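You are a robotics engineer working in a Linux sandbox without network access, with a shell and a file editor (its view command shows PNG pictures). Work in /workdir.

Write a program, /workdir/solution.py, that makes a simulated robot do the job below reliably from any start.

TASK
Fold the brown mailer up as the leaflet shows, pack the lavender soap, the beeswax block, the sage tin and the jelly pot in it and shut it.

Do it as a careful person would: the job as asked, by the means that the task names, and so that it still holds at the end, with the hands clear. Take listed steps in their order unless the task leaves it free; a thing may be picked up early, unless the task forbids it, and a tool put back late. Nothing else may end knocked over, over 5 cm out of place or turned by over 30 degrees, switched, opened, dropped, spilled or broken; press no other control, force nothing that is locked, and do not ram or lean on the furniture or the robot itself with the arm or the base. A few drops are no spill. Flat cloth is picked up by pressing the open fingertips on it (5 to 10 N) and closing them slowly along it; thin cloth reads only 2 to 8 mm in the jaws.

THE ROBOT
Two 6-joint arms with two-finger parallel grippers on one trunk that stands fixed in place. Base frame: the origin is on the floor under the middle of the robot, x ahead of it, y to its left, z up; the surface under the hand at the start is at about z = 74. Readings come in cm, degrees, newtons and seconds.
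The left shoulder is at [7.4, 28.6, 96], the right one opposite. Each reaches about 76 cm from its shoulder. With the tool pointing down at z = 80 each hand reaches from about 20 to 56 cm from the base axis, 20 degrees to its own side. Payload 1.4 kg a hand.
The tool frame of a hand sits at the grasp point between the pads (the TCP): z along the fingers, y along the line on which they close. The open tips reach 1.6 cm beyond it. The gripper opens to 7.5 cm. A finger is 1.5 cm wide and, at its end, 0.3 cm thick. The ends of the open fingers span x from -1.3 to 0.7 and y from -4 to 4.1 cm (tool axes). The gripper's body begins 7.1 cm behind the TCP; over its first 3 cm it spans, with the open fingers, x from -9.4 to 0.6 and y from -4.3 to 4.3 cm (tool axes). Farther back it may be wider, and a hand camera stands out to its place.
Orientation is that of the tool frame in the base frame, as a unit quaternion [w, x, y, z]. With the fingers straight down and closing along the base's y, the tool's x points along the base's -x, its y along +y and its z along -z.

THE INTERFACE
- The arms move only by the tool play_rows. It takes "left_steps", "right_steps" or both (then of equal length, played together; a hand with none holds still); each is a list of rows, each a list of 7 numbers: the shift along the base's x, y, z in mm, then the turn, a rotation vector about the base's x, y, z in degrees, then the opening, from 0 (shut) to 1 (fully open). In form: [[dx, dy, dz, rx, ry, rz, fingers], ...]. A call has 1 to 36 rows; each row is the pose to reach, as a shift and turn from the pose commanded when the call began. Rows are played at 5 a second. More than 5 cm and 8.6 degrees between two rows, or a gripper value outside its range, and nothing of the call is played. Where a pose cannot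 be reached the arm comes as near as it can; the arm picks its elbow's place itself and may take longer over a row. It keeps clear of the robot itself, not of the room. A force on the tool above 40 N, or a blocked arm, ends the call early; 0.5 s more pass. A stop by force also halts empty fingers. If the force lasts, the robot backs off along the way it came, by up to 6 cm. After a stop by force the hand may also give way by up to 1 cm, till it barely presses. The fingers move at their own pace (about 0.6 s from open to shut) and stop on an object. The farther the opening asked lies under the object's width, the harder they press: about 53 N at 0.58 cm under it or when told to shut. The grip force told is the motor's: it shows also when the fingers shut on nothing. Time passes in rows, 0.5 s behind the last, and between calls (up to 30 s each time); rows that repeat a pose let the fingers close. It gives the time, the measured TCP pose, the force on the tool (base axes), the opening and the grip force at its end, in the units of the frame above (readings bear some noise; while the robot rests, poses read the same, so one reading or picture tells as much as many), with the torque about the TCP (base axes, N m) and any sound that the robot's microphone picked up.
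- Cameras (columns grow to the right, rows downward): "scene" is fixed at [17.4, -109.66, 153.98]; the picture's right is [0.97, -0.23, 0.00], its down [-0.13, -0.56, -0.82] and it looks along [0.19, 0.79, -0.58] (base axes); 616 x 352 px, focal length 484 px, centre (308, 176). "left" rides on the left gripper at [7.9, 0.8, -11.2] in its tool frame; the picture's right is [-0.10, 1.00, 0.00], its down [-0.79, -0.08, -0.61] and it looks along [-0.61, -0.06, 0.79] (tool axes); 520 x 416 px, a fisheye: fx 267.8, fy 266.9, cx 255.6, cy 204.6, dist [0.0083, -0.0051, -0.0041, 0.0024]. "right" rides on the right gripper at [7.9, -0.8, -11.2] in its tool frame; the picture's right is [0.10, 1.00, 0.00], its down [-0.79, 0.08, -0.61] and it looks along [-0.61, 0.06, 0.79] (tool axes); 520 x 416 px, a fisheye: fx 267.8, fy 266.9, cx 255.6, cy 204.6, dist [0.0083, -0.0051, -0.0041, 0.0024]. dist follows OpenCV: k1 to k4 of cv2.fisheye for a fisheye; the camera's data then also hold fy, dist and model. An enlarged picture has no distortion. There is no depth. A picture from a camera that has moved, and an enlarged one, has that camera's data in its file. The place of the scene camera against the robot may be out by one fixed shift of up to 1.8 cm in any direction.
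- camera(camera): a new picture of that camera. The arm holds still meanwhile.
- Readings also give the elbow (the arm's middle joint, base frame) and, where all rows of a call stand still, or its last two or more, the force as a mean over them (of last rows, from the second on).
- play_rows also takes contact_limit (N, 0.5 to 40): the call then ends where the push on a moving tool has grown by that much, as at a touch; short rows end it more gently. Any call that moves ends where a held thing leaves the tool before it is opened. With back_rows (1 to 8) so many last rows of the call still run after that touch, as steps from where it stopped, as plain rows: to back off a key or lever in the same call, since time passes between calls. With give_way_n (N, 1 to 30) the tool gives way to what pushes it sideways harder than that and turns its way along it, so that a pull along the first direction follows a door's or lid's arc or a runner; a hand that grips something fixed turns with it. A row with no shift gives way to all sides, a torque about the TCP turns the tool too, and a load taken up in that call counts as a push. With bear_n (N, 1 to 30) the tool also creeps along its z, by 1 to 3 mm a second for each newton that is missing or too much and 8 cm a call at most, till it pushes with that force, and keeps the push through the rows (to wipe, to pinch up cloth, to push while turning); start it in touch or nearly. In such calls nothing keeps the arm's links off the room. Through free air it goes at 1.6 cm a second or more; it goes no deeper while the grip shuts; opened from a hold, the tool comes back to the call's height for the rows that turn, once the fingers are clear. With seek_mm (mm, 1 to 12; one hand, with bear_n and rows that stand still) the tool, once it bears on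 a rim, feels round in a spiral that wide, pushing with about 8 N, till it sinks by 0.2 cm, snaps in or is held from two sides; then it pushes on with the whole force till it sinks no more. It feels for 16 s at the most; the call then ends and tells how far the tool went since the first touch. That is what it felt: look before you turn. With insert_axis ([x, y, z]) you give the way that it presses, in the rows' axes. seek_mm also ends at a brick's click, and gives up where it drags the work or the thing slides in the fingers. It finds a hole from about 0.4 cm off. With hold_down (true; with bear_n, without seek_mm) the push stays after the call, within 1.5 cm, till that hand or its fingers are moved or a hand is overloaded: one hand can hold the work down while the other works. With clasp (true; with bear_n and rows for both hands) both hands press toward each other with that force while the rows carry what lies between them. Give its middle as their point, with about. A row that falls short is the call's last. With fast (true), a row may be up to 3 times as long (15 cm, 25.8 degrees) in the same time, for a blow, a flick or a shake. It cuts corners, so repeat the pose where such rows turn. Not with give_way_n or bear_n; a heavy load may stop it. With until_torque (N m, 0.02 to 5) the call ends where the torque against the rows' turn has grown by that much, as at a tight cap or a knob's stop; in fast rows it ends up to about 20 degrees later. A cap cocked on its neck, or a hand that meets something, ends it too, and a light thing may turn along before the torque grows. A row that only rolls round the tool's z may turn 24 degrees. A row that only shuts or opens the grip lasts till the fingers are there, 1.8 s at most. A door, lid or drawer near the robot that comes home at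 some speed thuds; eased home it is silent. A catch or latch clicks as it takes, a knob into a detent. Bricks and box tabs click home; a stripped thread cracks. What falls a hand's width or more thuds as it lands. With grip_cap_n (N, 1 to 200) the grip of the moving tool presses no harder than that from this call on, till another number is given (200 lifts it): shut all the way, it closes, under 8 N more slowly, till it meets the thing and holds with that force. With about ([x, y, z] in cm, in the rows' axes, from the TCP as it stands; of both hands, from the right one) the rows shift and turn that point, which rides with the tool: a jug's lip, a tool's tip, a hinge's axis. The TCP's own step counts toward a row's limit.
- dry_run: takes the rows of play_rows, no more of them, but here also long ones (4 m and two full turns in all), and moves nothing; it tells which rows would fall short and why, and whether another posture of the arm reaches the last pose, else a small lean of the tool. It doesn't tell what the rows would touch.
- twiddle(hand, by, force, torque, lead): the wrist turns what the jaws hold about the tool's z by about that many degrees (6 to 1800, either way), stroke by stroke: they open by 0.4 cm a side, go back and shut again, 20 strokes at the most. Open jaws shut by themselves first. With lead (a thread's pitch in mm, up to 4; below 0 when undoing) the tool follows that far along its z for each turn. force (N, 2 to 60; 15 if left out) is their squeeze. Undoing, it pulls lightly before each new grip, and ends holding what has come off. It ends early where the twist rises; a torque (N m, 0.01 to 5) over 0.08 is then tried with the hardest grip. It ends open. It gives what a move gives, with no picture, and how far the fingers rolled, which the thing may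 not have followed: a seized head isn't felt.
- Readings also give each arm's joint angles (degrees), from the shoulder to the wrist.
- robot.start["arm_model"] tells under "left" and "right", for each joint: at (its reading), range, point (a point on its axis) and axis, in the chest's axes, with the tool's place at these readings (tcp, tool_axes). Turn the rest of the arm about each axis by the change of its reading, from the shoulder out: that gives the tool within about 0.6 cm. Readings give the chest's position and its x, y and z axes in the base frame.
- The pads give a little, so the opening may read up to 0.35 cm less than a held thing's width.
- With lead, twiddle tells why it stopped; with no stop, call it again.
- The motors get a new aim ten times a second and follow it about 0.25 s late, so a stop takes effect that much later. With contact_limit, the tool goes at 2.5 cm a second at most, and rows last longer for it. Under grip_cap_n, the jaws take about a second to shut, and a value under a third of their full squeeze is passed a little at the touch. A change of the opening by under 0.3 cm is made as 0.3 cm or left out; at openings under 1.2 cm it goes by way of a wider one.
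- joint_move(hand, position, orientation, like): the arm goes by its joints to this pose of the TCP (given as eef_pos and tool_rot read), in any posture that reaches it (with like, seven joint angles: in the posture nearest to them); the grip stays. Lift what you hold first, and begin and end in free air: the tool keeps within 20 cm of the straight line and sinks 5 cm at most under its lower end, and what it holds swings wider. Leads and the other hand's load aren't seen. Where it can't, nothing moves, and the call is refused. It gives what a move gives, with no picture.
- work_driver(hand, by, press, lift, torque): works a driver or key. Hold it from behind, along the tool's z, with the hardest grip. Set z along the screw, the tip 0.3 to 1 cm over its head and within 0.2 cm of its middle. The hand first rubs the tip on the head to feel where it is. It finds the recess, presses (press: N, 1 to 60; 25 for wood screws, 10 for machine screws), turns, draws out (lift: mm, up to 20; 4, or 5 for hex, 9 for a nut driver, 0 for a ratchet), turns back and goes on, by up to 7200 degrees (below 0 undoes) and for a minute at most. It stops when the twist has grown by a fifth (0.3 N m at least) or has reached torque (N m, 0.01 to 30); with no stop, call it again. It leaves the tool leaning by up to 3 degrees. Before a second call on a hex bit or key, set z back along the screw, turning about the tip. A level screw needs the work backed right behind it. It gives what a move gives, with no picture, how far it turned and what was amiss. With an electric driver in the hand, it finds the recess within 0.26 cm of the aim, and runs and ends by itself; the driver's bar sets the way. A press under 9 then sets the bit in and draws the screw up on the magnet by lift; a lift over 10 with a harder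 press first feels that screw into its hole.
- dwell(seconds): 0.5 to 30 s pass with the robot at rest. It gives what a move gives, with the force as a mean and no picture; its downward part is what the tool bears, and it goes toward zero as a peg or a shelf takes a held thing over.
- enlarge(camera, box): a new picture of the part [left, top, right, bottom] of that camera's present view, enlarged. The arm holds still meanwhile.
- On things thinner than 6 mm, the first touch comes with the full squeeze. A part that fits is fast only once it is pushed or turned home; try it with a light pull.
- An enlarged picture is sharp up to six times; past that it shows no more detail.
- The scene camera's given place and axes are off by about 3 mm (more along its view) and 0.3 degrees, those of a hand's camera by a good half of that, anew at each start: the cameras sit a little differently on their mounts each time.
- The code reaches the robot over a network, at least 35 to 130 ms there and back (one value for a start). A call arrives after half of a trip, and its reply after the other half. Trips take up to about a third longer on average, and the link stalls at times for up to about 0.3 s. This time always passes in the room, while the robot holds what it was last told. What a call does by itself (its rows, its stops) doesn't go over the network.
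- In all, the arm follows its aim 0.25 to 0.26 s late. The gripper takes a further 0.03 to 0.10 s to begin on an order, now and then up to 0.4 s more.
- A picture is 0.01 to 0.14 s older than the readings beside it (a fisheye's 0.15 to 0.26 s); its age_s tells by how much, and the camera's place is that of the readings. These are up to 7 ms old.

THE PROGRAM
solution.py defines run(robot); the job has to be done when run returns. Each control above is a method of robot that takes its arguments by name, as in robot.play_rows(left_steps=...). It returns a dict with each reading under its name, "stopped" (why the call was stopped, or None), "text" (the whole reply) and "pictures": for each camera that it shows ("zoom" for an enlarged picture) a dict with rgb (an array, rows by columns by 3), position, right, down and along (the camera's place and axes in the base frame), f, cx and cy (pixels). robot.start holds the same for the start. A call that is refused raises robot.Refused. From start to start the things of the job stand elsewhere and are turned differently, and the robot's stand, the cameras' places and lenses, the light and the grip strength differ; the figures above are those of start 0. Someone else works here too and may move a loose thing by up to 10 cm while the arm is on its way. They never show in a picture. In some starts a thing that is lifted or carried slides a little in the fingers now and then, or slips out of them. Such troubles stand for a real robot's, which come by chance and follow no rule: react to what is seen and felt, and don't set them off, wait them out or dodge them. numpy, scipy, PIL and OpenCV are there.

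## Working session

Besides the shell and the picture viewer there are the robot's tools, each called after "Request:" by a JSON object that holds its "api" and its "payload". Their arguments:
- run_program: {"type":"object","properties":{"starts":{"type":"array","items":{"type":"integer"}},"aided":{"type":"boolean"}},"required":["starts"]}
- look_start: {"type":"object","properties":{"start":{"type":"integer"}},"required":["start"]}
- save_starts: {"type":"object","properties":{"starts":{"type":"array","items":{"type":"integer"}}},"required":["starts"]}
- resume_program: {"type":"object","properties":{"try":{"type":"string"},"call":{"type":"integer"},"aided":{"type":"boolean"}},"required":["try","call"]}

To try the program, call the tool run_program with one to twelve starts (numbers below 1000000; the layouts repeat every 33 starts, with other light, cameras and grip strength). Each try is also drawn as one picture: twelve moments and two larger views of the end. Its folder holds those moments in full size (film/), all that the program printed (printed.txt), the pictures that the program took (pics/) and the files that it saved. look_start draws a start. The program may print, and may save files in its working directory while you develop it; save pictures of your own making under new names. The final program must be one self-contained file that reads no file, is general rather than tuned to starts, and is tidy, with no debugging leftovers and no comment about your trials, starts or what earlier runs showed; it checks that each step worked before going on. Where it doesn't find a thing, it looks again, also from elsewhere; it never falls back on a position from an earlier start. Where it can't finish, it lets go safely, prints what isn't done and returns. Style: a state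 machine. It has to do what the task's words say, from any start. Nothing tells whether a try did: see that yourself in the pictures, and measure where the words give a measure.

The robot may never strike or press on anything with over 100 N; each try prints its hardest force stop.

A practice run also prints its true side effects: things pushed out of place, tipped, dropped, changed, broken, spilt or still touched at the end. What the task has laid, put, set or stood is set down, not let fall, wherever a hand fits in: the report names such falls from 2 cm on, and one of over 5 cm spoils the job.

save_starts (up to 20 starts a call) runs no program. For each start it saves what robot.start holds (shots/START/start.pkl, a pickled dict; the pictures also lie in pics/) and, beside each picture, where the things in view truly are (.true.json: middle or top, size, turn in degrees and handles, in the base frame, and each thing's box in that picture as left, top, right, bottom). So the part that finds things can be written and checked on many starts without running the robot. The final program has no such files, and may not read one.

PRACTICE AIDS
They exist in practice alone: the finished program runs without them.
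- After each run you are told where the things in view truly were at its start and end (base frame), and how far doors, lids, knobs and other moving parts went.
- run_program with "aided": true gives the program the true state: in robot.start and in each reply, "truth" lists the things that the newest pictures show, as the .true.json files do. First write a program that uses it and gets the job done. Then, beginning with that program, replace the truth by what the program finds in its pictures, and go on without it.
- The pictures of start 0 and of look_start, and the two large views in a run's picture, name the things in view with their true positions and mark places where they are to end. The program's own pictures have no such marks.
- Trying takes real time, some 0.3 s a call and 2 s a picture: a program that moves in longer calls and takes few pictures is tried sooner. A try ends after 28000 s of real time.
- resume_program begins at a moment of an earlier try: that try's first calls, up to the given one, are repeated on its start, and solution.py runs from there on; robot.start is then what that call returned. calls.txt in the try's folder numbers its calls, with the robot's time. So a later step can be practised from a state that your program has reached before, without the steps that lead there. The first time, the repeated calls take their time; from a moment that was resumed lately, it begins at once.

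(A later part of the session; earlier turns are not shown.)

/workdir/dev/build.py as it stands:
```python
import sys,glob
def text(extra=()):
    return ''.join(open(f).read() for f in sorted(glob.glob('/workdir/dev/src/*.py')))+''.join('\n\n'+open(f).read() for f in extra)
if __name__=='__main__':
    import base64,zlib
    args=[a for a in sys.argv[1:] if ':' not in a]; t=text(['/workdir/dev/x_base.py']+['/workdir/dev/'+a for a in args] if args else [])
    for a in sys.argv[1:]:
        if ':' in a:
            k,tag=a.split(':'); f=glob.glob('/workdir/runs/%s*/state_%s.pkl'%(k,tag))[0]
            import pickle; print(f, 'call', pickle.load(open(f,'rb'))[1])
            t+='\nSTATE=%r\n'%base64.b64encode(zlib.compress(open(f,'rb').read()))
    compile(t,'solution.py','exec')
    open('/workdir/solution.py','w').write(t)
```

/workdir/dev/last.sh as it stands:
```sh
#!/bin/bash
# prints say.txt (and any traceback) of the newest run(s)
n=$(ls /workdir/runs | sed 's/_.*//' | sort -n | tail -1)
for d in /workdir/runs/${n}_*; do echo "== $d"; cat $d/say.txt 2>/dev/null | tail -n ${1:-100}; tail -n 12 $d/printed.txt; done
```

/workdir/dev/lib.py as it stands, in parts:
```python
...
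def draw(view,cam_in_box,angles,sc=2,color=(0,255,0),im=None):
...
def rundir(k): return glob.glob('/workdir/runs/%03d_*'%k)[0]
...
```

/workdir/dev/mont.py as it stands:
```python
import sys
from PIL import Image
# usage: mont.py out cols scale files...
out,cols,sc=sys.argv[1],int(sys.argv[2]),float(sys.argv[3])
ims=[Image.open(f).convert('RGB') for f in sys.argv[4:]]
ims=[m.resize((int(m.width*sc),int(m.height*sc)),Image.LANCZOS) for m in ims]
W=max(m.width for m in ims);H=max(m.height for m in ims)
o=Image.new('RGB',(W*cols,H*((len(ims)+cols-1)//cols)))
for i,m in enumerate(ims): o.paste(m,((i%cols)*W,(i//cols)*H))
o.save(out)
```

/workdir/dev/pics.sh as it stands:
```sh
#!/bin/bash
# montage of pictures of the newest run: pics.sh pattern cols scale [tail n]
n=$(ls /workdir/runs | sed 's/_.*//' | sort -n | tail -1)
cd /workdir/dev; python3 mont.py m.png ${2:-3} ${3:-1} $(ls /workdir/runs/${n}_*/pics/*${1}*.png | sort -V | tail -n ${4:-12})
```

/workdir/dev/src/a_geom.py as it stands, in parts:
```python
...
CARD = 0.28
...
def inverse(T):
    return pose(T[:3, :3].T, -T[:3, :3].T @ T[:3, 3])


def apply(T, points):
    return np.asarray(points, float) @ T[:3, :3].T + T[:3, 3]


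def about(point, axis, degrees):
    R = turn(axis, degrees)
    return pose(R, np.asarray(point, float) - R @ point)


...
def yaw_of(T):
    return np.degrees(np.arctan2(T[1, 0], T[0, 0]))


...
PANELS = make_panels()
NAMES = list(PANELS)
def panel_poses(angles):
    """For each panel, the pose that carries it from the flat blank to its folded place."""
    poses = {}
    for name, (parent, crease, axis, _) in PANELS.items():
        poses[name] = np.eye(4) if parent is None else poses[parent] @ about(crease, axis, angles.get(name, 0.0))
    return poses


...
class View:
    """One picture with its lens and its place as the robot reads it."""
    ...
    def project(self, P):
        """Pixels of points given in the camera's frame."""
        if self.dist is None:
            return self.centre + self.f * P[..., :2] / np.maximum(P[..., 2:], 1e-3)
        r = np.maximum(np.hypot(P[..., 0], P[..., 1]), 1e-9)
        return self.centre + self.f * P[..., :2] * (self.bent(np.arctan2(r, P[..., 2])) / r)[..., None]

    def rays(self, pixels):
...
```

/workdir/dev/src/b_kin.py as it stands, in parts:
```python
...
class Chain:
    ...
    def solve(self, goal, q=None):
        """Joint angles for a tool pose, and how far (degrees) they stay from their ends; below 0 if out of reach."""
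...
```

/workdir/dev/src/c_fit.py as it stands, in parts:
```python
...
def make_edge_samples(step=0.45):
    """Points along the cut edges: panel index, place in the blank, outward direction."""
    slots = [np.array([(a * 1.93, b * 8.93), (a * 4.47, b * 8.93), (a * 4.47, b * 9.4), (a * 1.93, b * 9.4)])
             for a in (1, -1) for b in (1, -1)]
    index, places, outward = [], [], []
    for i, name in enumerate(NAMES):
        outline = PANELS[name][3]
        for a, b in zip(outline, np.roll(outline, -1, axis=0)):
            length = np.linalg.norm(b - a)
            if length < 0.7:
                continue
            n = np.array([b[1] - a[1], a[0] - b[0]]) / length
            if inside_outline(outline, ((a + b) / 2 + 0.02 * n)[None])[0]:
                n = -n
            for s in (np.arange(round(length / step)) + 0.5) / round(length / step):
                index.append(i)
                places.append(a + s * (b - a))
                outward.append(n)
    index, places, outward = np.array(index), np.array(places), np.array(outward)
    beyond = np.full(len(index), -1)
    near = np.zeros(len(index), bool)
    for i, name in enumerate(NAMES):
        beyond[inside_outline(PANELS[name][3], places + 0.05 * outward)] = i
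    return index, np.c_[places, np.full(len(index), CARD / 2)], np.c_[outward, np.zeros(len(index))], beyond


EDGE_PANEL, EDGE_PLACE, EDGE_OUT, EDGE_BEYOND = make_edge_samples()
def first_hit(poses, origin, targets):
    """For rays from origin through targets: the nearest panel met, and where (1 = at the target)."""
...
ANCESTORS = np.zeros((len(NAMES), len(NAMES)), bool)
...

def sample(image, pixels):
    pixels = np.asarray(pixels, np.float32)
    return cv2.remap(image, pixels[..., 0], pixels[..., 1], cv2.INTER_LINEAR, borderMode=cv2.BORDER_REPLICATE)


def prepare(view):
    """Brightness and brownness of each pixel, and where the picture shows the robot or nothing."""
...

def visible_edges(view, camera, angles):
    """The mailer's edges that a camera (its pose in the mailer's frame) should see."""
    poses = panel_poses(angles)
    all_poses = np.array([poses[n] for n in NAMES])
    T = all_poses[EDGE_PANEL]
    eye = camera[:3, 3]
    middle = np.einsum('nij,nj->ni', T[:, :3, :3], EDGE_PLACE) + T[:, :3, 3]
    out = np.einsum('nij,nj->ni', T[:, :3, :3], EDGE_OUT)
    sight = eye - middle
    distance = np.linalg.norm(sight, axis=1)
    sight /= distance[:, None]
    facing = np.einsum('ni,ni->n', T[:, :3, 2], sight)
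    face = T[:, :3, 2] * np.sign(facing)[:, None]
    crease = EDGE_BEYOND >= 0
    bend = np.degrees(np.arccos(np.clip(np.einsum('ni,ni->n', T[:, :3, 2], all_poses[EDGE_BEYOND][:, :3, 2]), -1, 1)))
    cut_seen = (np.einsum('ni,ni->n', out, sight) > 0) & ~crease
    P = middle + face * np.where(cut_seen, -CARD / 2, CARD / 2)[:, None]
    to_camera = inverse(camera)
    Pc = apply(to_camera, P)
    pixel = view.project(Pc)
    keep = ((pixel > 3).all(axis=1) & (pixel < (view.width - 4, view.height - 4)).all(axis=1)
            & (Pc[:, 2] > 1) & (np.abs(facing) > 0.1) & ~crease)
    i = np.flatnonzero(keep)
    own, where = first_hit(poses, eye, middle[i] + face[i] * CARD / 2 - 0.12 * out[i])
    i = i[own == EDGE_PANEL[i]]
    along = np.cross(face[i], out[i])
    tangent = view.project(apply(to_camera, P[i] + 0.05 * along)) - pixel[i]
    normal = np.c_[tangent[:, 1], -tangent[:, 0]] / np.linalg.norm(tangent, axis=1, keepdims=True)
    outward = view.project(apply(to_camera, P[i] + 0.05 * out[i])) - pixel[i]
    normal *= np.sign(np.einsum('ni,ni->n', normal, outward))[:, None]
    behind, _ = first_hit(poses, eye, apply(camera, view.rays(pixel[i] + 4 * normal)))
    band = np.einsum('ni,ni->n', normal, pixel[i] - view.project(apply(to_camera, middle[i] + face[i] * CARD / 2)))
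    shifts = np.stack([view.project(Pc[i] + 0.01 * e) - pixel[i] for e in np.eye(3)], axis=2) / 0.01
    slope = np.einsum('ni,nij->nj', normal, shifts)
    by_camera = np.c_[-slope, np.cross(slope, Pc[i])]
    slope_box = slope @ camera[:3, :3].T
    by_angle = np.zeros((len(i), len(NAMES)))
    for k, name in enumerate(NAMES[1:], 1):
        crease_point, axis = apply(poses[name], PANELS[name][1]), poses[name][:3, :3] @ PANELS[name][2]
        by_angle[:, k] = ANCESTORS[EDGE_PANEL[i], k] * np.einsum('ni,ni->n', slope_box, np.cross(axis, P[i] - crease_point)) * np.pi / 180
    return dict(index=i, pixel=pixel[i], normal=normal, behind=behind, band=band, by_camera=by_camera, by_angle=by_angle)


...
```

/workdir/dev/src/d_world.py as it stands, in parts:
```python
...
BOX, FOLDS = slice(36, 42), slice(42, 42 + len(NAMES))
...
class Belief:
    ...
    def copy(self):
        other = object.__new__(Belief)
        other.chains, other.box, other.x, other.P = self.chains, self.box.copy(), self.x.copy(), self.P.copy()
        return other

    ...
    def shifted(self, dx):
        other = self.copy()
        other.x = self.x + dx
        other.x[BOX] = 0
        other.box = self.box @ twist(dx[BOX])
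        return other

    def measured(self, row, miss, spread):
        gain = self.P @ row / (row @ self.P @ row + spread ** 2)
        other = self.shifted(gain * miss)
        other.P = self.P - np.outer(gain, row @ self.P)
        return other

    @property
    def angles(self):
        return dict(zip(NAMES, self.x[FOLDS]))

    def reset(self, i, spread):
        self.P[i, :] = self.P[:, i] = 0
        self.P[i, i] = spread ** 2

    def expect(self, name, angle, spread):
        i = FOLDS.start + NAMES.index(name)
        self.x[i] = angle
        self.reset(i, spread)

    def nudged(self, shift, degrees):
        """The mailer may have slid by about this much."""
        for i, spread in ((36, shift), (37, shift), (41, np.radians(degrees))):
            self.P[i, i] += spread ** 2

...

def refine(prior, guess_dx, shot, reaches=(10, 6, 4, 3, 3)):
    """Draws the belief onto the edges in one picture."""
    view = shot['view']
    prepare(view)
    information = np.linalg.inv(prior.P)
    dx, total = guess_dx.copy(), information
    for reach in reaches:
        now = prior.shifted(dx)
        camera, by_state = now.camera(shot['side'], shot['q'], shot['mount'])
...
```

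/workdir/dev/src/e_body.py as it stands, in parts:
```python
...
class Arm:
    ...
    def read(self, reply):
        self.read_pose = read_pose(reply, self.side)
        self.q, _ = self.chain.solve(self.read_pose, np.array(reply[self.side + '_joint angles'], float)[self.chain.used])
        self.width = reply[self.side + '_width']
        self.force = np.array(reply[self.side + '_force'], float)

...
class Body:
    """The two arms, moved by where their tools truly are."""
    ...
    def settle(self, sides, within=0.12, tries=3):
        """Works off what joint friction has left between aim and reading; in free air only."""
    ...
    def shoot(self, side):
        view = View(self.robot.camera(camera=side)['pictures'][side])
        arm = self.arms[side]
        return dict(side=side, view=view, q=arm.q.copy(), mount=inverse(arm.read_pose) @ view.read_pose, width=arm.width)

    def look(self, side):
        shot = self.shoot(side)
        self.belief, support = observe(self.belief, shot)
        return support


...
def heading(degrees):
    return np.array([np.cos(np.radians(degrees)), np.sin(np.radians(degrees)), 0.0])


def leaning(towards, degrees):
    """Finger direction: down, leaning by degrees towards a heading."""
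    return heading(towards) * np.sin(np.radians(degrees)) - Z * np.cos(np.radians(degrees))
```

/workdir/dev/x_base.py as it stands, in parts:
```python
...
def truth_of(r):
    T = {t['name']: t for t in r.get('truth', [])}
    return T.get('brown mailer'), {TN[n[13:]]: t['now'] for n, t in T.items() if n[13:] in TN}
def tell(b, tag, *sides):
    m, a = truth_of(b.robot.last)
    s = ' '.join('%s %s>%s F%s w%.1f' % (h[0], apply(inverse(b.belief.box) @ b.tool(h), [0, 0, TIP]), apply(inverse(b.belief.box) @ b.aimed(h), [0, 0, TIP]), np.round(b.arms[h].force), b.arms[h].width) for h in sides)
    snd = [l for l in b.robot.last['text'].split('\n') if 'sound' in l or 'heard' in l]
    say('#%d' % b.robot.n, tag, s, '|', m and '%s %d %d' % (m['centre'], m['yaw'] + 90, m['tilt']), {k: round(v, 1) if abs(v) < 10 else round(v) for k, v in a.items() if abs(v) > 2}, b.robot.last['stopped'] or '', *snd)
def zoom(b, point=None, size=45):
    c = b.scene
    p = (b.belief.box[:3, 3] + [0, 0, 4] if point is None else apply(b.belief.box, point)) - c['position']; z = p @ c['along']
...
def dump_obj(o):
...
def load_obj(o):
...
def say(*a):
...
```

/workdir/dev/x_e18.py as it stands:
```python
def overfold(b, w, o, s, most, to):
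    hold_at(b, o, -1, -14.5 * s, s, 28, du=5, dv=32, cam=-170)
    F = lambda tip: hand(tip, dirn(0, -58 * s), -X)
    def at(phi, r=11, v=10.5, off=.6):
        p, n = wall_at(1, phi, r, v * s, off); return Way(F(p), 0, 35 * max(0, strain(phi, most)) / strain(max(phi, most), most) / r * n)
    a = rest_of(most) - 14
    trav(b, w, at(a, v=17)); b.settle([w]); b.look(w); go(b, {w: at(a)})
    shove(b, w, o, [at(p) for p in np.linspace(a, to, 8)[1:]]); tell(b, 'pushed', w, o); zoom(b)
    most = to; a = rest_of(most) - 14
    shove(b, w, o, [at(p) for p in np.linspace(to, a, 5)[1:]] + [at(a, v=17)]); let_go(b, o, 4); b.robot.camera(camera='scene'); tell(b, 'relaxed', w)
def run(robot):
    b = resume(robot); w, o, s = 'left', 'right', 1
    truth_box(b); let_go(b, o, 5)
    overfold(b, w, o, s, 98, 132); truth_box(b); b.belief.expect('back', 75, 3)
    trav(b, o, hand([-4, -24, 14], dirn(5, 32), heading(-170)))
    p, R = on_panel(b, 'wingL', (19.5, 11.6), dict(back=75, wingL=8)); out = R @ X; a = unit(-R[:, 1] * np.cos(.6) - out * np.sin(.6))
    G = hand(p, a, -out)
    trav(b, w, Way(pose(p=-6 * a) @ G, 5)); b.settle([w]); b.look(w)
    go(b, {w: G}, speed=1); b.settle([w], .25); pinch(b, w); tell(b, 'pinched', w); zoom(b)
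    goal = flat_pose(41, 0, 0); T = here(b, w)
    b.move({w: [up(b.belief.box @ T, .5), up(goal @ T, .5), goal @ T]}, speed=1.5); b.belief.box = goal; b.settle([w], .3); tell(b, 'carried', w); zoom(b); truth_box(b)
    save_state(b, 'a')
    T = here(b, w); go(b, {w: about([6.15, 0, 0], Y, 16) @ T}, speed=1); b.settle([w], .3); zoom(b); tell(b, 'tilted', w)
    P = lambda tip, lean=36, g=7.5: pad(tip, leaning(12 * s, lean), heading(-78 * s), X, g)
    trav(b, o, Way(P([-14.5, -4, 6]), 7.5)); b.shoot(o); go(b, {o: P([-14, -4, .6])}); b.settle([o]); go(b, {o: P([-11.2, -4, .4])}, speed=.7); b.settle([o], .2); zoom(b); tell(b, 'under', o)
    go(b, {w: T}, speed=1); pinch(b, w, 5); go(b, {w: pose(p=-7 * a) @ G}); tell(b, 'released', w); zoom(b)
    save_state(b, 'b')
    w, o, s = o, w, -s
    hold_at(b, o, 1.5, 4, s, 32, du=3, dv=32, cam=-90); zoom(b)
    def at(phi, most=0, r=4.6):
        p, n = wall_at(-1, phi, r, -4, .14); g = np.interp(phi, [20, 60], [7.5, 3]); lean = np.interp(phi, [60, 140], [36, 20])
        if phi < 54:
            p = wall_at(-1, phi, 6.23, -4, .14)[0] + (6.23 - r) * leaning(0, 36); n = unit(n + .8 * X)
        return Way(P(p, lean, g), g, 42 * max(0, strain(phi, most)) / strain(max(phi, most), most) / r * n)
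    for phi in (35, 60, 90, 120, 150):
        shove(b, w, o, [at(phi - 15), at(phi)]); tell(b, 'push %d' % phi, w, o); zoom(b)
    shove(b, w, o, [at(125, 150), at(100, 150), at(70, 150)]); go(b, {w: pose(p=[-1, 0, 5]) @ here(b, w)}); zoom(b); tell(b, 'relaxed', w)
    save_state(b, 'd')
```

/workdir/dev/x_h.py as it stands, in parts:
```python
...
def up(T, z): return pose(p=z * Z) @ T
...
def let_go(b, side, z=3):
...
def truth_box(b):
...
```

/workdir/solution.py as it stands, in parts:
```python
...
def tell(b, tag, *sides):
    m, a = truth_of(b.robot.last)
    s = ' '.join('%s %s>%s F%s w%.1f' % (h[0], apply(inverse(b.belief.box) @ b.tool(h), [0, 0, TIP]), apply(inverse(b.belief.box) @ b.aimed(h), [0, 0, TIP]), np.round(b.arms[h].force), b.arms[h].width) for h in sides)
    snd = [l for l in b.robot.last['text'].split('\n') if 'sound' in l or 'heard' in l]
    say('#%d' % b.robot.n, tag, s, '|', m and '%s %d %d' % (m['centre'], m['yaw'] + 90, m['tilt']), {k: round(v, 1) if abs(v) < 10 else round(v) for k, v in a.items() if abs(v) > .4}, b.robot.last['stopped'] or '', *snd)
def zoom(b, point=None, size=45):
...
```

Request:
{"api": "resume_program", "payload": {"try": "033_start15", "call": 81, "aided": true}}

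```text
start 15: the program crashed; ended at 173 s after 26 calls; force stops 0; side effects: none; picture: runs/037_start15/film.png
truly, at the start (base frame, cm): brown mailer middle [34.4, 0.3, 74.1], turned -90.0 degrees; lavender soap middle [55.4, -23.8, 75.2], turned -66.0 degrees; brown mailer inside top [34.8, 0.3, 74.3], turned -90.0 degrees; beeswax block middle [42.8, 37.0, 75.0], turned -31.0 degrees; sage tin middle [64.9, 20.8, 75.2], turned 13.0 degrees; jelly pot middle [63.5, -21.9, 75.9], turned -15.0 degrees; brown mailer left outer wall middle [34.3, 13.3, 74.1], turned to 0.0 degrees (shut 90.0, open 0.0); brown mailer right outer wall middle [34.5, -12.7, 74.1], turned to 0.0 degrees (shut 90.0, open 0.0); brown mailer left wall top middle [34.3, 16.8, 74.1], turned to 0.0 degrees (shut 90.0, open 0.0); brown mailer left front ear middle [25.2, 12.5, 74.1], turned to -0.0 degrees (shut 90.0, open 0.0); brown mailer right wall top middle [34.5, -16.1, 74.1], turned to 0.0 degrees (shut 90.0, open 0.0); brown mailer right front ear middle [25.3, -12.0, 74.1], turned to -0.0 degrees (shut 90.0, open 0.0); brown mailer left inner wall middle [34.3, 20.3, 74.1], turned to 0.0 degrees (shut 90.0, open 0.0); brown mailer right inner wall middle [34.6, -19.6, 74.1], turned to 0.0 degrees (shut 90.0, open 0.0); brown mailer right back ear middle [43.7, -11.8, 74.1], turned to 0.0 degrees (shut 90.0, open 0.0); brown mailer front wall middle [25.1, 0.3, 74.1], turned to 0.0 degrees (shut 90.0, open 0.0)
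truly, at the end (base frame, cm): brown mailer middle [31.7, -1.8, 74.2], turned -80.0 degrees; lavender soap middle [55.4, -23.8, 75.2], turned -66.0 degrees; brown mailer inside top [32.1, -1.7, 74.3], turned -80.0 degrees; beeswax block middle [42.8, 37.0, 75.0], turned -31.0 degrees; sage tin middle [64.9, 20.8, 75.2], turned 13.0 degrees; jelly pot middle [63.5, -21.9, 75.9], turned -15.0 degrees; brown mailer left lid wing middle [42.9, 11.4, 84.3], turned to 0.9 degrees (shut 90.0, open 0.0); brown mailer tuck flap middle [49.8, 1.4, 91.3], turned to -0.2 degrees (shut 90.0, open 0.0); brown mailer lid middle [44.8, 0.5, 84.2], turned to 0.3 degrees (shut 90.0, open 0.0); brown mailer right inner wall middle [35.2, -21.4, 74.2], turned to 0.0 degrees (shut 90.0, open 0.0); brown mailer left back ear middle [37.0, 11.6, 76.9], turned to 8.9 degrees (shut 90.0, open 0.0); brown mailer right wall top middle [34.6, -18.0, 74.2], turned to 0.9 degrees (shut 90.0, open 0.0); brown mailer right outer wall middle [34.0, -14.6, 74.1], turned to -0.0 degrees (shut 90.0, open 0.0); brown mailer right front ear middle [24.8, -15.4, 74.2], turned to 1.2 degrees (shut 90.0, open 0.0); brown mailer back wall middle [39.6, -0.4, 76.7], turned to 54.4 degrees (shut 90.0, open 0.0); brown mailer right back ear middle [41.7, -12.4, 76.6], turned to -0.6 degrees (shut 90.0, open 0.0)
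truly, parts that move: brown mailer left outer wall turns from 90 (shut) to 0 (open) degrees: 0 at the start, -2.5 to 0 on the way, 0 at the end; brown mailer right outer wall turns from 90 (shut) to 0 (open) degrees: 0 at the start, 0 to 0.6 on the way, -0 at the end; brown mailer left wall top turns from 90 (shut) to 0 (open) degrees: 0 at the start, 0 to 1.5 on the way, 1.3 at the end; brown mailer left front ear turns from 90 (shut) to 0 (open) degrees: -0 at the start, -0 to -0 on the way, 0 at the end; brown mailer right wall top turns from 90 (shut) to 0 (open) degrees: 0 at the start, 0 to 0.9 on the way, 0.9 at the end; brown mailer right front ear turns from 90 (shut) to 0 (open) degrees: -0 at the start, -0 to 1.3 on the way, 1.2 at the end; brown mailer left inner wall turns from 90 (shut) to 0 (open) degrees: 0 at the start, 0 to 1 on the way, 1 at the end; brown mailer right inner wall turns from 90 (shut) to 0 (open) degrees: 0 at the start, 0 to 0 on the way, 0 at the end
Traceback (most recent call last):
  File "solution.py", line 1053, in run
    T = here(b, w); go(b, {w: about([6.15, 0, 0], Y, 16) @ T}, speed=1); b.settle([w], .3); zoom(b); tell(b, 'tilted', w)
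                    ~~^^^^^^^^^^^^^^^^^^^^^^^^^^^^^^^^^^^^^^^^^^^^^^^^^
  File "solution.py", line 951, in go
    return b.move({h: [w.carried(b.belief.box) for w in ways(p)] for h, p in paths.items()}, **kw)
           ~~~~~~^^^^^^^^^^^^^^^^^^^^^^^^^^^^^^^^^^^^^^^^^^^^^^^^^^^^^^^^^^^^^^^^^^^^^^^^^^^^^^^^^
  File "solution.py", line 674, in move
    raise Trouble(f'the {side} hand cannot reach {np.round(b.T[:3, 3], 1)}')
<run_path>.Trouble: the left hand cannot reach [53.4 13.7 83.1]
```

```bash
cd /workdir/dev; sed -i 's/if abs(v) > .4}/if abs(v) > 2}/' x_base.py; ./last.sh 40 | cut -c1-230; ./pics.sh zoom 4 0.55 12
```

```text
== /workdir/runs/037_start15
press miss 0.10
#86 hold r [ -1.9 -14.8   0.1]>[ -1.5 -14.5   0.5] F[ 3.  0. 24.] w0.0 | [31.5, -1.9, 74.2] 11 0 {'frontearR': 1.1, 'backearR': 1.2, 'backearL': 13, 'topL': 1.2} 
#93 pushed l [-1.8 11.1  8.3]>[-0.8 10.5  8.7] F[1. 2. 2.] w0.0 r [ -1.5 -14.7   0.2]>[ -1.4 -14.4   0.5] F[ 1.  1. 25.] w0.0 | [31.5, -1.9, 74.3] 11 1 {'topR': 0.9, 'wingL': 9.9, 'outerR': 0.6, 'backearR': -0.6, 'wingR': 1.3, 'fr
#97 relaxed l [11.9 17.   9.3]>[12.1 17.   9.4] F[-3. -1.  1.] w0.0 | [31.5, -1.9, 74.2] 11 0 {'topR': 0.9, 'wingL': 1.8, 'frontearR': 1.3, 'backearR': -0.6, 'backearL': 8.9, 'wingR': 1.3, 'innerL': 1.0, 'topL': 1.3} 
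#104 pinched l [ 9.2 11.8 12.9]>[ 9.2 11.6 13.1] F[-0.  0.  2.] w0.0 | [31.5, -1.9, 74.2] 11 0 {'wingL': 1.8, 'backearL': 8.9, 'lid': 1.0, 'topL': 1.3, 'topR': 0.9, 'back': 62, 'innerL': 1.0} 
#106 carried l [ 9.2 11.8 12.7]>[ 9.2 11.8 12.9] F[-2. -1.  0.] w0.0 | [31.7, -1.8, 74.2] 10 0 {'wingL': 0.9, 'backearL': 8.9, 'topR': 0.9, 'frontearR': 1.2, 'back': 54, 'backearR': -0.6, 'wingR': 1.3} 
STATE a at call 107
  File "<frozen runpy>", line 88, in _run_code
  File "solution.py", line 1053, in run
    T = here(b, w); go(b, {w: about([6.15, 0, 0], Y, 16) @ T}, speed=1); b.settle([w], .3); zoom(b); tell(b, 'tilted', w)
                    ~~^^^^^^^^^^^^^^^^^^^^^^^^^^^^^^^^^^^^^^^^^^^^^^^^^
  File "solution.py", line 951, in go
    return b.move({h: [w.carried(b.belief.box) for w in ways(p)] for h, p in paths.items()}, **kw)
           ~~~~~~^^^^^^^^^^^^^^^^^^^^^^^^^^^^^^^^^^^^^^^^^^^^^^^^^^^^^^^^^^^^^^^^^^^^^^^^^^^^^^^^^
  File "solution.py", line 674, in move
    raise Trouble(f'the {side} hand cannot reach {np.round(b.T[:3, 3], 1)}')
<run_path>.Trouble: the left hand cannot reach [53.4 13.7 83.1]
```

View /workdir/dev/m.png

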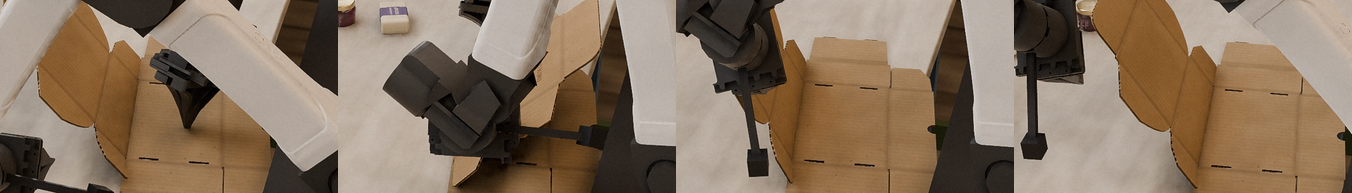

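```bash
cd /workdir/dev; python3 mont.py m.png 3 1 $(ls ../runs/037*/pics/*left.png | sort -V | tail -2) $(ls ../runs/036*/pics/*{left,right}.png | sort -V | tail -4)
```

```text
(no output)
```

View /workdir/dev/m.png

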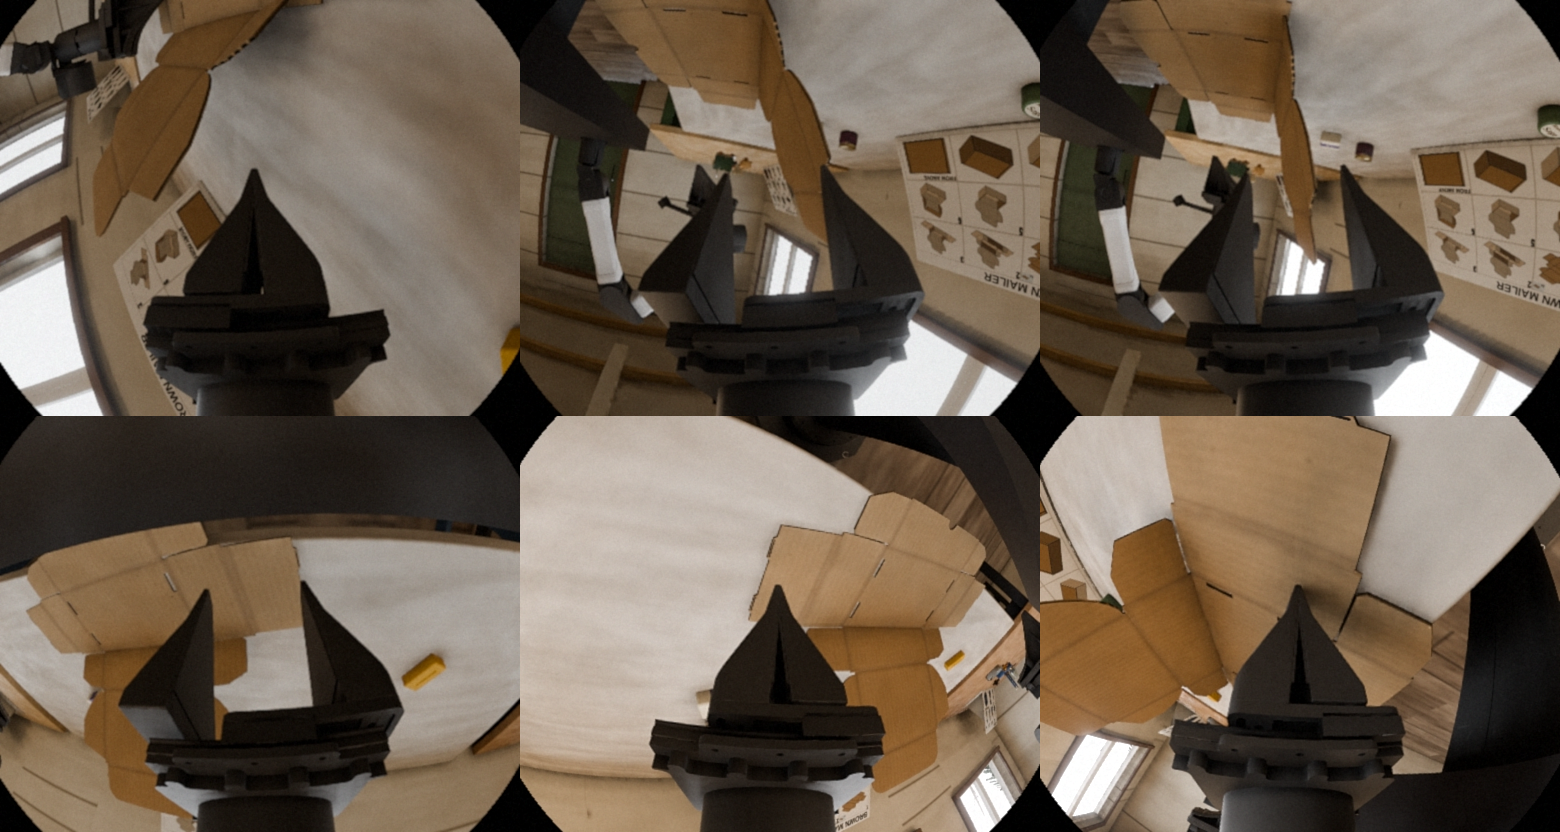

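```bash
cd /workdir/dev; python3 - <<'E'
p='src/c_fit.py'; s=open(p).read()
s=s.replace('''    slots = [np.array([(a * 1.93, b * 8.93), (a * 4.47, b * 8.93), (a * 4.47, b * 9.4), (a * 1.93, b * 9.4)])
             for a in (1, -1) for b in (1, -1)]
''','').replace("    near = np.zeros(len(index), bool)\n","").replace("Points along the cut edges: panel index, place in the blank, outward direction.","Points along the panels' outlines: panel, place in the blank, outward direction, panel beyond a crease.")
s=s[:s.index("def visible_edges")]+'''def visible_edges(view, camera, angles):
    """The mailer's edges that a camera (its pose in the mailer's frame) should see."""
    poses = panel_poses(angles)
    all_poses = np.array([poses[n] for n in NAMES])
    T = all_poses[EDGE_PANEL]
    eye = camera[:3, 3]
    middle = np.einsum('nij,nj->ni', T[:, :3, :3], EDGE_PLACE) + T[:, :3, 3]
    out = np.einsum('nij,nj->ni', T[:, :3, :3], EDGE_OUT)
    sight = eye - middle
    sight /= np.linalg.norm(sight, axis=1, keepdims=True)
    facing = dots(T[:, :3, 2], sight)
    face = T[:, :3, 2] * np.sign(facing)[:, None]
    crease = EDGE_BEYOND >= 0
    bent = dots(T[:, :3, 2], all_poses[EDGE_BEYOND, :3, 2]) < 0.9
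    cut_seen = (dots(out, sight) > 0) & ~crease
    P = middle + face * np.where(cut_seen, -CARD / 2, CARD / 2)[:, None] - out * (crease & (facing > 0))[:, None] * CARD / 2
    to_camera = inverse(camera)
    Pc = apply(to_camera, P)
    pixel = view.project(Pc)
    i = np.flatnonzero((pixel > 3).all(axis=1) & (pixel < (view.width - 4, view.height - 4)).all(axis=1)
                       & (Pc[:, 2] > 1) & (np.abs(facing) > 0.07) & (bent | ~crease))
    own, _ = first_hit(poses, eye, middle[i] + face[i] * CARD / 2 - 0.2 * out[i])
    i = i[own == EDGE_PANEL[i]]
    tangent = view.project(apply(to_camera, P[i] + 0.05 * np.cross(face[i], out[i]))) - pixel[i]
    normal = np.c_[tangent[:, 1], -tangent[:, 0]] / np.linalg.norm(tangent, axis=1, keepdims=True)
    normal *= np.sign(dots(normal, view.project(apply(to_camera, P[i] + 0.05 * out[i])) - pixel[i]))[:, None]
    behind, depth = first_hit(poses, eye, apply(camera, view.rays(pixel[i] + 4 * normal)))
    step = np.abs(dots(all_poses[behind, :3, 2], face[i])) < 0.9
    step |= ~crease[i] & (depth - np.linalg.norm(Pc[i], axis=1) > 1.5)
    edges = dict(panel=EDGE_PANEL[i], point=Pc[i], pixel=pixel[i], normal=normal, outline=behind < 0)
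    return subset(edges, (behind < 0) | step)


def edge_slopes(view, camera, angles, edges):
    """Pixels by which each edge moves with the camera's pose and with the fold angles."""
    shifts = np.stack([view.project(edges['point'] + 0.01 * e) - edges['pixel'] for e in np.eye(3)], axis=2) / 0.01
    slope = np.einsum('ni,nij->nj', edges['normal'], shifts)
    poses, by_angle = panel_poses(angles), np.zeros((len(slope), len(NAMES)))
    for k, name in enumerate(NAMES):
        T = inverse(camera) @ poses[name]
        motion = np.cross(T[:3, :3] @ PANELS[name][2], edges['point'] - apply(T, PANELS[name][1]))
        by_angle[:, k] = ANCESTORS[edges['panel'], k] * dots(slope, motion) * np.pi / 180
    return np.c_[-slope, np.cross(slope, edges['point'])], by_angle


def edge_strength(view, edges, reach):
    """How much the picture looks like each edge, at each whole pixel across it."""
    if not len(edges['pixel']):
        return np.zeros((0, 2 * reach + 1))
    offsets = np.arange(-reach - 3, reach + 4)
    line = edges['pixel'][:, None] + offsets[None, :, None] * edges['normal'][:, None]
    side = np.c_[edges['normal'][:, 1], -edges['normal'][:, 0]][:, None]
    profile = sum(sample(view.features, line + k * side) for k in (-1.5, 0, 1.5)) / 3
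    fall = (profile[:, 1:-5] + profile[:, 2:-4] - profile[:, 4:-2] - profile[:, 5:-1]) / 2
    strength = np.where(edges['outline'][:, None], fall[..., 1] - 0.5 * fall[..., 0],
                        0.8 * np.abs(fall[..., 0]) + 0.4 * np.abs(fall[..., 1]))
    hidden = (profile[:, 1:-5, 2] + profile[:, 5:-1, 2]) > 0
    return np.where(hidden, 0.0, np.maximum(strength, 1e-3))


def trust_in(strength):
    return np.clip((strength - 0.06) / 0.12, 0, 1)


def agreement(view, camera, angles, reach=2):
    """Edges that the picture bears out count for a shape; those that it does not, against."""
    edges = visible_edges(view, camera, angles)
    s = edge_strength(view, edges, reach)
    found = trust_in((s * (1 - 0.04 * np.arange(-reach, reach + 1) ** 2)).max(axis=1, initial=0))
    return ((found - np.where(edges['outline'], 0.45, 0.3)) * (s.min(axis=1, initial=1) > 0)).sum()


def best_camera_shift(view, edges, covariance):
    """The change of the camera's pose, drawn from its covariance, that best lays the outline on the picture."""
    random = np.random.default_rng(0)
    edges = subset(edges, slice(None, None, 1 + len(edges['pixel']) // 150))
    root, best = np.linalg.cholesky(covariance + 1e-9 * np.eye(6)), np.zeros((1, 6))
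    for count, scale, blur in ((1500, 1.2, 5.0), (800, 0.4, 3.5), (500, 0.15, 2.0)):
        soft = cv2.GaussianBlur(view.features, (0, 0), blur)
        draws = np.vstack([best, best[random.integers(len(best), size=count)] + scale * random.normal(size=(count, 6))])
        shifts = draws @ root.T
        pixels = view.project(np.einsum('kni,kij->knj', edges['point'] - shifts[:, None, :3], Rot.from_rotvec(shifts[:, 3:]).as_matrix()))
        inner, outer = [sample(soft, pixels + k * 1.5 * blur * edges['normal']) for k in (-1, 1)]
        score = (np.clip(inner[..., 1] - outer[..., 1], -0.3, 0.3) * (inner[..., 2] + outer[..., 2] < 0.4)).sum(axis=1)
        best = draws[np.argsort(0.15 * (draws ** 2).sum(axis=1) - score)[:12]]
    return root @ best[0]
'''
s=s.replace('''def sample(image''','''def dots(a, b):
    return np.einsum('ni,ni->n', a, b)


def subset(edges, which):
    return {key: values[which] for key, values in edges.items()}


def sample(image''')
open(p,'w').write(s)
p='src/d_world.py'; s=open(p).read()
s=s.replace('''    def reset(self''','''    @property
    def doubts(self):
        return dict(zip(NAMES, np.sqrt(np.diag(self.P)[FOLDS])))

    def reset(self''')
s=s[:s.index("def refine(")]+'''def refine(prior, dx, shot, panels, reaches):
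    """Draws the belief onto the edges of these panels; gives the change, its information and each panel's share of matched edges."""
    view, dx = shot['view'], dx.copy()
    information = total = np.linalg.inv(prior.P)
    matched, seen = np.zeros(len(NAMES)), np.zeros(len(NAMES))
    for reach in reaches:
        now = prior.shifted(dx)
        camera, by_state = now.camera(shot['side'], shot['q'], shot['mount'])
        edges = visible_edges(view, camera, now.angles)
        edges = subset(edges, panels[edges['panel']] & (edges['outline'] | (reach <= 4)))
        if len(edges['panel']) < 10:
            continue
        s = edge_strength(view, edges, reach)
        k = np.clip(s.argmax(axis=1), 1, 2 * reach - 1)
        n = np.arange(len(k))
        a, b, c = s[n, k - 1], s[n, k], s[n, k + 1]
        miss = k - reach + np.clip(0.5 * (a - c) / np.minimum(a - 2 * b + c, -1e-6), -1, 1)
        trust = trust_in(b) * (a > 0) * (c > 0)
        by_camera, by_angle = edge_slopes(view, camera, now.angles, edges)
        J = by_camera @ by_state
        J[:, FOLDS] = by_angle
        step = np.zeros(len(dx))
        for scale in (reach, reach / 2, reach / 4):
            w = trust / (1 + ((miss - J @ step) / max(scale, 0.8)) ** 2) ** 2 / np.where(edges['outline'], 4, 16)
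            total = information + J.T @ (w[:, None] * J)
            step = np.linalg.solve(total, J.T @ (w * miss) - information @ dx)
        dx += step
        matched = np.bincount(edges['panel'], trust * (np.abs(miss - J @ step) < 1.8), len(NAMES))
        seen = np.bincount(edges['panel'], s[:, reach] > 0, len(NAMES))
    return dx, total, matched, seen


def observe(prior, shot):
    """The belief after one picture, and the share of the mailer's edges that it found (None where too few are in view)."""
    view = shot['view']
    prepare(view)
    doubtful = np.sqrt(np.diag(prior.P)[FOLDS]) > 2.6
    sure = ~(ANCESTORS & doubtful).any(axis=1)
    dx = np.zeros(len(prior.x))
    camera, J = prior.camera(shot['side'], shot['q'], shot['mount'])
    edges = visible_edges(view, camera, prior.angles)
    edges = subset(edges, edges['outline'] & sure[edges['panel']])
    if len(edges['panel']) >= 15:
        S = J @ prior.P @ J.T
        by_camera, _ = edge_slopes(view, camera, prior.angles, edges)
        if np.median(dots(by_camera @ S, by_camera)) > 4.0 ** 2:
            dx = prior.P @ J.T @ np.linalg.solve(S + np.diag([1e-4] * 3 + [1e-6] * 3), best_camera_shift(view, edges, S))
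        dx = refine(prior, dx, shot, sure, (8, 5, 3))[0]
    now = prior.shifted(dx)
    camera, angles = now.camera(shot['side'], shot['q'], shot['mount'])[0], now.angles
    for k in np.flatnonzero(doubtful):
        name, mean, doubt = NAMES[k], prior.angles[NAMES[k]], prior.doubts[NAMES[k]]
        offsets = np.arange(0, min(2.7 * doubt, 100), 1.5 if ANCESTORS[:, k].sum() > 3 else 3.0)
        offsets = [d for d in np.r_[offsets, -offsets[1:]] if -25 < mean + d < 185]
        angles[name] = mean + max(offsets, key=lambda d: agreement(view, camera, {**angles, name: mean + d}) - 0.7 * (d / doubt) ** 2)
        dx[FOLDS.start + k] = angles[name] - mean
    panels = np.ones(len(NAMES), bool)
    for reaches in ((4, 3), (3, 3)):
        dx, total, matched, seen = refine(prior, dx, shot, panels, reaches)
        if reaches[0] == 4:
            share = matched.sum() / seen.sum() if seen.sum() >= 25 else None
            for k in np.flatnonzero(doubtful):
                if matched @ ANCESTORS[:, k] < 4 + 0.3 * seen @ ANCESTORS[:, k]:
                    panels &= ~ANCESTORS[:, k]
                    dx[FOLDS.start + k] = 0
    if share is None or share < 0.35:
        return prior, share
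    result = prior.shifted(dx)
    result.P = np.linalg.inv(total)
    return result, share
'''
open(p,'w').write(s)
p='x_base.py'; s=open(p).read()
s+='''
def dev_look(self, side):
    shot = self.shoot(side); prior = self.belief
    self.belief, share = observe(prior, shot)
    m, a = truth_of(self.robot.last); B = self.belief
    pickle.dump((dump_obj(prior), {k: v for k, v in shot.items() if k != 'view'}, {k: v for k, v in self.robot.last['pictures'][side].items()}, m, a), open('look_%d.pkl' % self.robot.n, 'wb'))
    say('   #%d look %s %s' % (self.robot.n, side[0], share and round(share, 2)), B.box[:2, 3], '%.1f' % yaw_of(B.box), ' '.join('%s %.0f~%.0f(%s)' % (k, v, B.doubts[k], '%.0f' % a[k] if k in a else '?') for k, v in B.angles.items() if prior.doubts[k] > 2.6))
    return share
Body.look = dev_look
'''
open(p,'w').write(s)
E
cat >> lib.py <<'E'
def load_look(k,n):
    exec(open('/workdir/dev/x_base.py').read(),globals())
    pr,shot,pic,m,a=pickle.load(open(rundir(k)+'/look_%d.pkl'%n,'rb')); shot['view']=View(pic); return load_obj(pr),shot,m,a
def show_look(b,shot,sc=1.4): return draw(shot['view'],b.camera(shot['side'],shot['q'],shot['mount'])[0],b.angles,sc)
E
cat > sl.py <<'E'
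# sl.py run n1 n2 ... : re-run observe on logged looks and draw them
from lib import *
import time
ims=[]
for n in sys.argv[2:]:
    pr,shot,m,a=load_look(int(sys.argv[1]),int(n)); t=time.time(); b,sh=observe(pr,shot)
    print(n,sh and round(sh,2),'%.1fs'%(time.time()-t),b.box[:2,3],round(yaw_of(b.box),1),m and (m['centre'],m['yaw']+90),' '.join('%s %.0f>%.0f~%.1f(%s)'%(k,pr.angles[k],v,b.doubts[k],a.get(k,'?')) for k,v in b.angles.items() if pr.doubts[k]>2.6))
    ims.append(show_look(b,shot,1.4 if len(sys.argv)<5 else 1))
while len(ims)>3 and len(ims)%3: ims.append(0*ims[0])
cv2.imwrite('m.png',np.vstack([np.hstack(ims[i:i+3]) for i in range(0,len(ims),3)]))
E
python3 - <<'E'
s=open('/workdir/dev/x_e18.py').read()
s=s.replace("let_go(b, o, 4); b.robot.camera(camera='scene'); tell(b, 'relaxed', w)","let_go(b, o, 4); b.belief.expect('back', a + 10, 9); b.belief.nudged(.5, 2); b.look(w); b.look(o); tell(b, 'relaxed', w)")
s=s.replace("overfold(b, w, o, s, 98, 132); truth_box(b); b.belief.expect('back', 75, 3)","overfold(b, w, o, s, 98, 137)")
s=s.replace("dict(back=75, wingL=8)","{**b.belief.angles, 'wingL': 8}")
s=s.replace("b.belief.box = goal; b.settle([w], .3); tell(b, 'carried', w); zoom(b); truth_box(b)","b.belief.box = goal; b.settle([w], .3); b.belief.nudged(1, 3); b.look(w); b.look(o); tell(b, 'carried', w); zoom(b)")
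s=s.replace("about([6.15, 0, 0], Y, 16) @ T","up(about(T[:3, 3], Y, 8) @ T, 2.2)")
s=s.replace("leaning(12 * s, lean), heading(-78 * s)","leaning(5 * s, lean), heading(-85 * s)").replace("lean=36","lean=34").replace("[36, 20]","[34, 20]").replace("leaning(0, 36)","leaning(0, 34)")
s=s.replace("heading(-85 * s), X, g)","heading(-85), X, g)").replace("leaning(5 * s, lean)","leaning(5, lean)")
s=s.replace("b.shoot(o); ","").replace("zoom(b); tell(b, 'relaxed', w)\n    save","b.belief.expect('front', 80, 12); b.belief.nudged(.5, 2); b.look(w); zoom(b); tell(b, 'relaxed', w)\n    save")
open('/workdir/dev/x_e18.py','w').write(s)
E
python3 build.py x_h.py x_e18.py 033:a
```

```text
/workdir/runs/033_start15/state_a.pkl call 81
```

Request:
{"api": "resume_program", "payload": {"try": "033_start15", "call": 81, "aided": true}}

```text
start 15: the program crashed; ended at 175 s after 32 calls; force stops 0; side effects: gift box left dust is still touched; picture: runs/038_start15/film.png
truly, at the start (base frame, cm): brown mailer middle [34.4, 0.3, 74.1], turned -90.0 degrees; lavender soap middle [55.4, -23.8, 75.2], turned -66.0 degrees; brown mailer inside top [34.8, 0.3, 74.3], turned -90.0 degrees; beeswax block middle [42.8, 37.0, 75.0], turned -31.0 degrees; sage tin middle [64.9, 20.8, 75.2], turned 13.0 degrees; jelly pot middle [63.5, -21.9, 75.9], turned -15.0 degrees; brown mailer left outer wall middle [34.3, 13.3, 74.1], turned to 0.0 degrees (shut 90.0, open 0.0); brown mailer right outer wall middle [34.5, -12.7, 74.1], turned to 0.0 degrees (shut 90.0, open 0.0); brown mailer left wall top middle [34.3, 16.8, 74.1], turned to 0.0 degrees (shut 90.0, open 0.0); brown mailer left front ear middle [25.2, 12.5, 74.1], turned to -0.0 degrees (shut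 90.0, open 0.0); brown mailer right wall top middle [34.5, -16.1, 74.1], turned to 0.0 degrees (shut 90.0, open 0.0); brown mailer right front ear middle [25.3, -12.0, 74.1], turned to -0.0 degrees (shut 90.0, open 0.0); brown mailer left inner wall middle [34.3, 20.3, 74.1], turned to 0.0 degrees (shut 90.0, open 0.0); brown mailer right inner wall middle [34.6, -19.6, 74.1], turned to 0.0 degrees (shut 90.0, open 0.0); brown mailer right back ear middle [43.7, -11.8, 74.1], turned to 0.0 degrees (shut 90.0, open 0.0); brown mailer front wall middle [25.1, 0.3, 74.1], turned to 0.0 degrees (shut 90.0, open 0.0)
truly, at the end (base frame, cm): brown mailer middle [40.8, -0.8, 74.2], turned -86.0 degrees; lavender soap middle [55.4, -23.8, 75.2], turned -66.0 degrees; brown mailer inside top [41.2, -0.7, 74.3], turned -86.0 degrees; beeswax block middle [42.8, 37.0, 75.0], turned -31.0 degrees; sage tin middle [64.9, 20.8, 75.2], turned 13.0 degrees; jelly pot middle [63.5, -21.9, 75.9], turned -15.0 degrees; brown mailer left lid wing middle [51.4, 11.0, 85.4], turned to 4.6 degrees (shut 90.0, open 0.0); brown mailer left back ear middle [47.0, 11.9, 77.1], turned to 8.0 degrees (shut 90.0, open 0.0); brown mailer lid middle [52.3, 0.0, 85.2], turned to 0.7 degrees (shut 90.0, open 0.0); brown mailer tuck flap middle [56.1, 0.3, 93.1], turned to -0.2 degrees (shut 90.0, open 0.0); brown mailer back wall middle [48.3, -0.2, 77.0], turned to 63.4 degrees (shut 90.0, open 0.0); brown mailer left outer wall middle [39.8, 12.2, 74.2], turned to 0.0 degrees (shut 90.0, open 0.0); brown mailer left wall top middle [39.6, 15.7, 74.2], turned to 1.2 degrees (shut 90.0, open 0.0); brown mailer right inner wall middle [42.2, -20.6, 74.3], turned to 0.0 degrees (shut 90.0, open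 0.0); brown mailer left inner wall middle [39.4, 19.1, 74.3], turned to 1.0 degrees (shut 90.0, open 0.0); brown mailer right front ear middle [32.5, -13.6, 74.2], turned to 1.2 degrees (shut 90.0, open 0.0)
truly, parts that move: brown mailer left outer wall turns from 90 (shut) to 0 (open) degrees: 0 at the start, -1.1 to 0 on the way, 0 at the end; brown mailer right outer wall turns from 90 (shut) to 0 (open) degrees: 0 at the start, 0 to 0.2 on the way, -0 at the end; brown mailer left wall top turns from 90 (shut) to 0 (open) degrees: 0 at the start, 0 to 1.3 on the way, 1.2 at the end; brown mailer left front ear turns from 90 (shut) to 0 (open) degrees: -0 at the start, -0 to -0 on the way, 0 at the end; brown mailer right wall top turns from 90 (shut) to 0 (open) degrees: 0 at the start, 0 to 0.9 on the way, 0.9 at the end; brown mailer right front ear turns from 90 (shut) to 0 (open) degrees: -0 at the start, -0 to 1.3 on the way, 1.2 at the end; brown mailer left inner wall turns from 90 (shut) to 0 (open) degrees: 0 at the start, 0 to 1 on the way, 1 at the end; brown mailer right inner wall turns from 90 (shut) to 0 (open) degrees: 0 at the start, 0 to 0 on the way, 0 at the end
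Traceback (most recent call last):
  File "solution.py", line 1092, in run
    T = here(b, w); go(b, {w: up(about(T[:3, 3], Y, 8) @ T, 2.2)}, speed=1); b.settle([w], .3); zoom(b); tell(b, 'tilted', w)
                    ~~^^^^^^^^^^^^^^^^^^^^^^^^^^^^^^^^^^^^^^^^^^^^^^^^^^^^^
  File "solution.py", line 990, in go
    return b.move({h: [w.carried(b.belief.box) for w in ways(p)] for h, p in paths.items()}, **kw)
           ~~~~~~^^^^^^^^^^^^^^^^^^^^^^^^^^^^^^^^^^^^^^^^^^^^^^^^^^^^^^^^^^^^^^^^^^^^^^^^^^^^^^^^^
  File "solution.py", line 704, in move
    raise Trouble(f'the {side} hand cannot reach {np.round(b.T[:3, 3], 1)}')
<run_path>.Trouble: the left hand cannot reach [52.7 12.8 89.6]
```

```bash
cd /workdir/dev; ./last.sh 40 | cut -c1-230; ./pics.sh zoom 4 0.55 12
```

```text
== /workdir/runs/038_start15
press miss 0.14
#87 hold r [ -1.8 -15.    0.2]>[ -1.5 -14.8   0.5] F[ 3.  2. 22.] w0.0 | [31.5, -1.9, 74.2] 11 0 {'backearL': 13} 
   #92 look l 0.94 [31.6 -1.9] 11.1 
#94 pushed l [-2.2 11.1  7.6]>[-1.5 10.5  8.1] F[1. 3. 2.] w0.0 r [ -1.5 -15.    0.2]>[ -1.4 -14.8   0.5] F[ 2.  2. 22.] w0.0 | [31.5, -1.9, 74.2] 11 0 {'wingL': 11} 
   #98 look l 0.81 [31.6 -2. ] 11.5 back 65~1(?)
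   #99 look r 0.66 [31.4 -2. ] 11.1 
#99 relaxed l [11.6 16.8  9.6]>[11.8 16.9  9.7] F[-3. -2.  1.] w0.0 | [31.5, -1.9, 74.2] 11 0 {'backearL': 8.0} 
   #103 look l 0.59 [31.3 -2. ] 11.2 
#105 pinched l [11.5 11.7 12.3]>[11.4 11.6 12.4] F[-1.  1.  2.] w0.2 | [31.2, -2.1, 74.1] 13 0 {'wingL': 7.2, 'backearL': 8.0, 'back': 63} 
   #111 look l 0.62 [42.2 -0.1] 2.8 
   #112 look r 0.86 [41.9 -0.9] 2.5 
#112 carried l [11.2 11.9 12.5]>[11.  12.1 12.2] F[1. 0. 3.] w0.2 | [40.8, -0.8, 74.2] 4 0 {'wingL': 4.6, 'backearL': 8.0, 'back': 63} 
STATE a at call 113
  File "<frozen runpy>", line 88, in _run_code
  File "solution.py", line 1092, in run
    T = here(b, w); go(b, {w: up(about(T[:3, 3], Y, 8) @ T, 2.2)}, speed=1); b.settle([w], .3); zoom(b); tell(b, 'tilted', w)
                    ~~^^^^^^^^^^^^^^^^^^^^^^^^^^^^^^^^^^^^^^^^^^^^^^^^^^^^^
  File "solution.py", line 990, in go
    return b.move({h: [w.carried(b.belief.box) for w in ways(p)] for h, p in paths.items()}, **kw)
           ~~~~~~^^^^^^^^^^^^^^^^^^^^^^^^^^^^^^^^^^^^^^^^^^^^^^^^^^^^^^^^^^^^^^^^^^^^^^^^^^^^^^^^^
  File "solution.py", line 704, in move
    raise Trouble(f'the {side} hand cannot reach {np.round(b.T[:3, 3], 1)}')
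<run_path>.Trouble: the left hand cannot reach [52.7 12.8 89.6]
```

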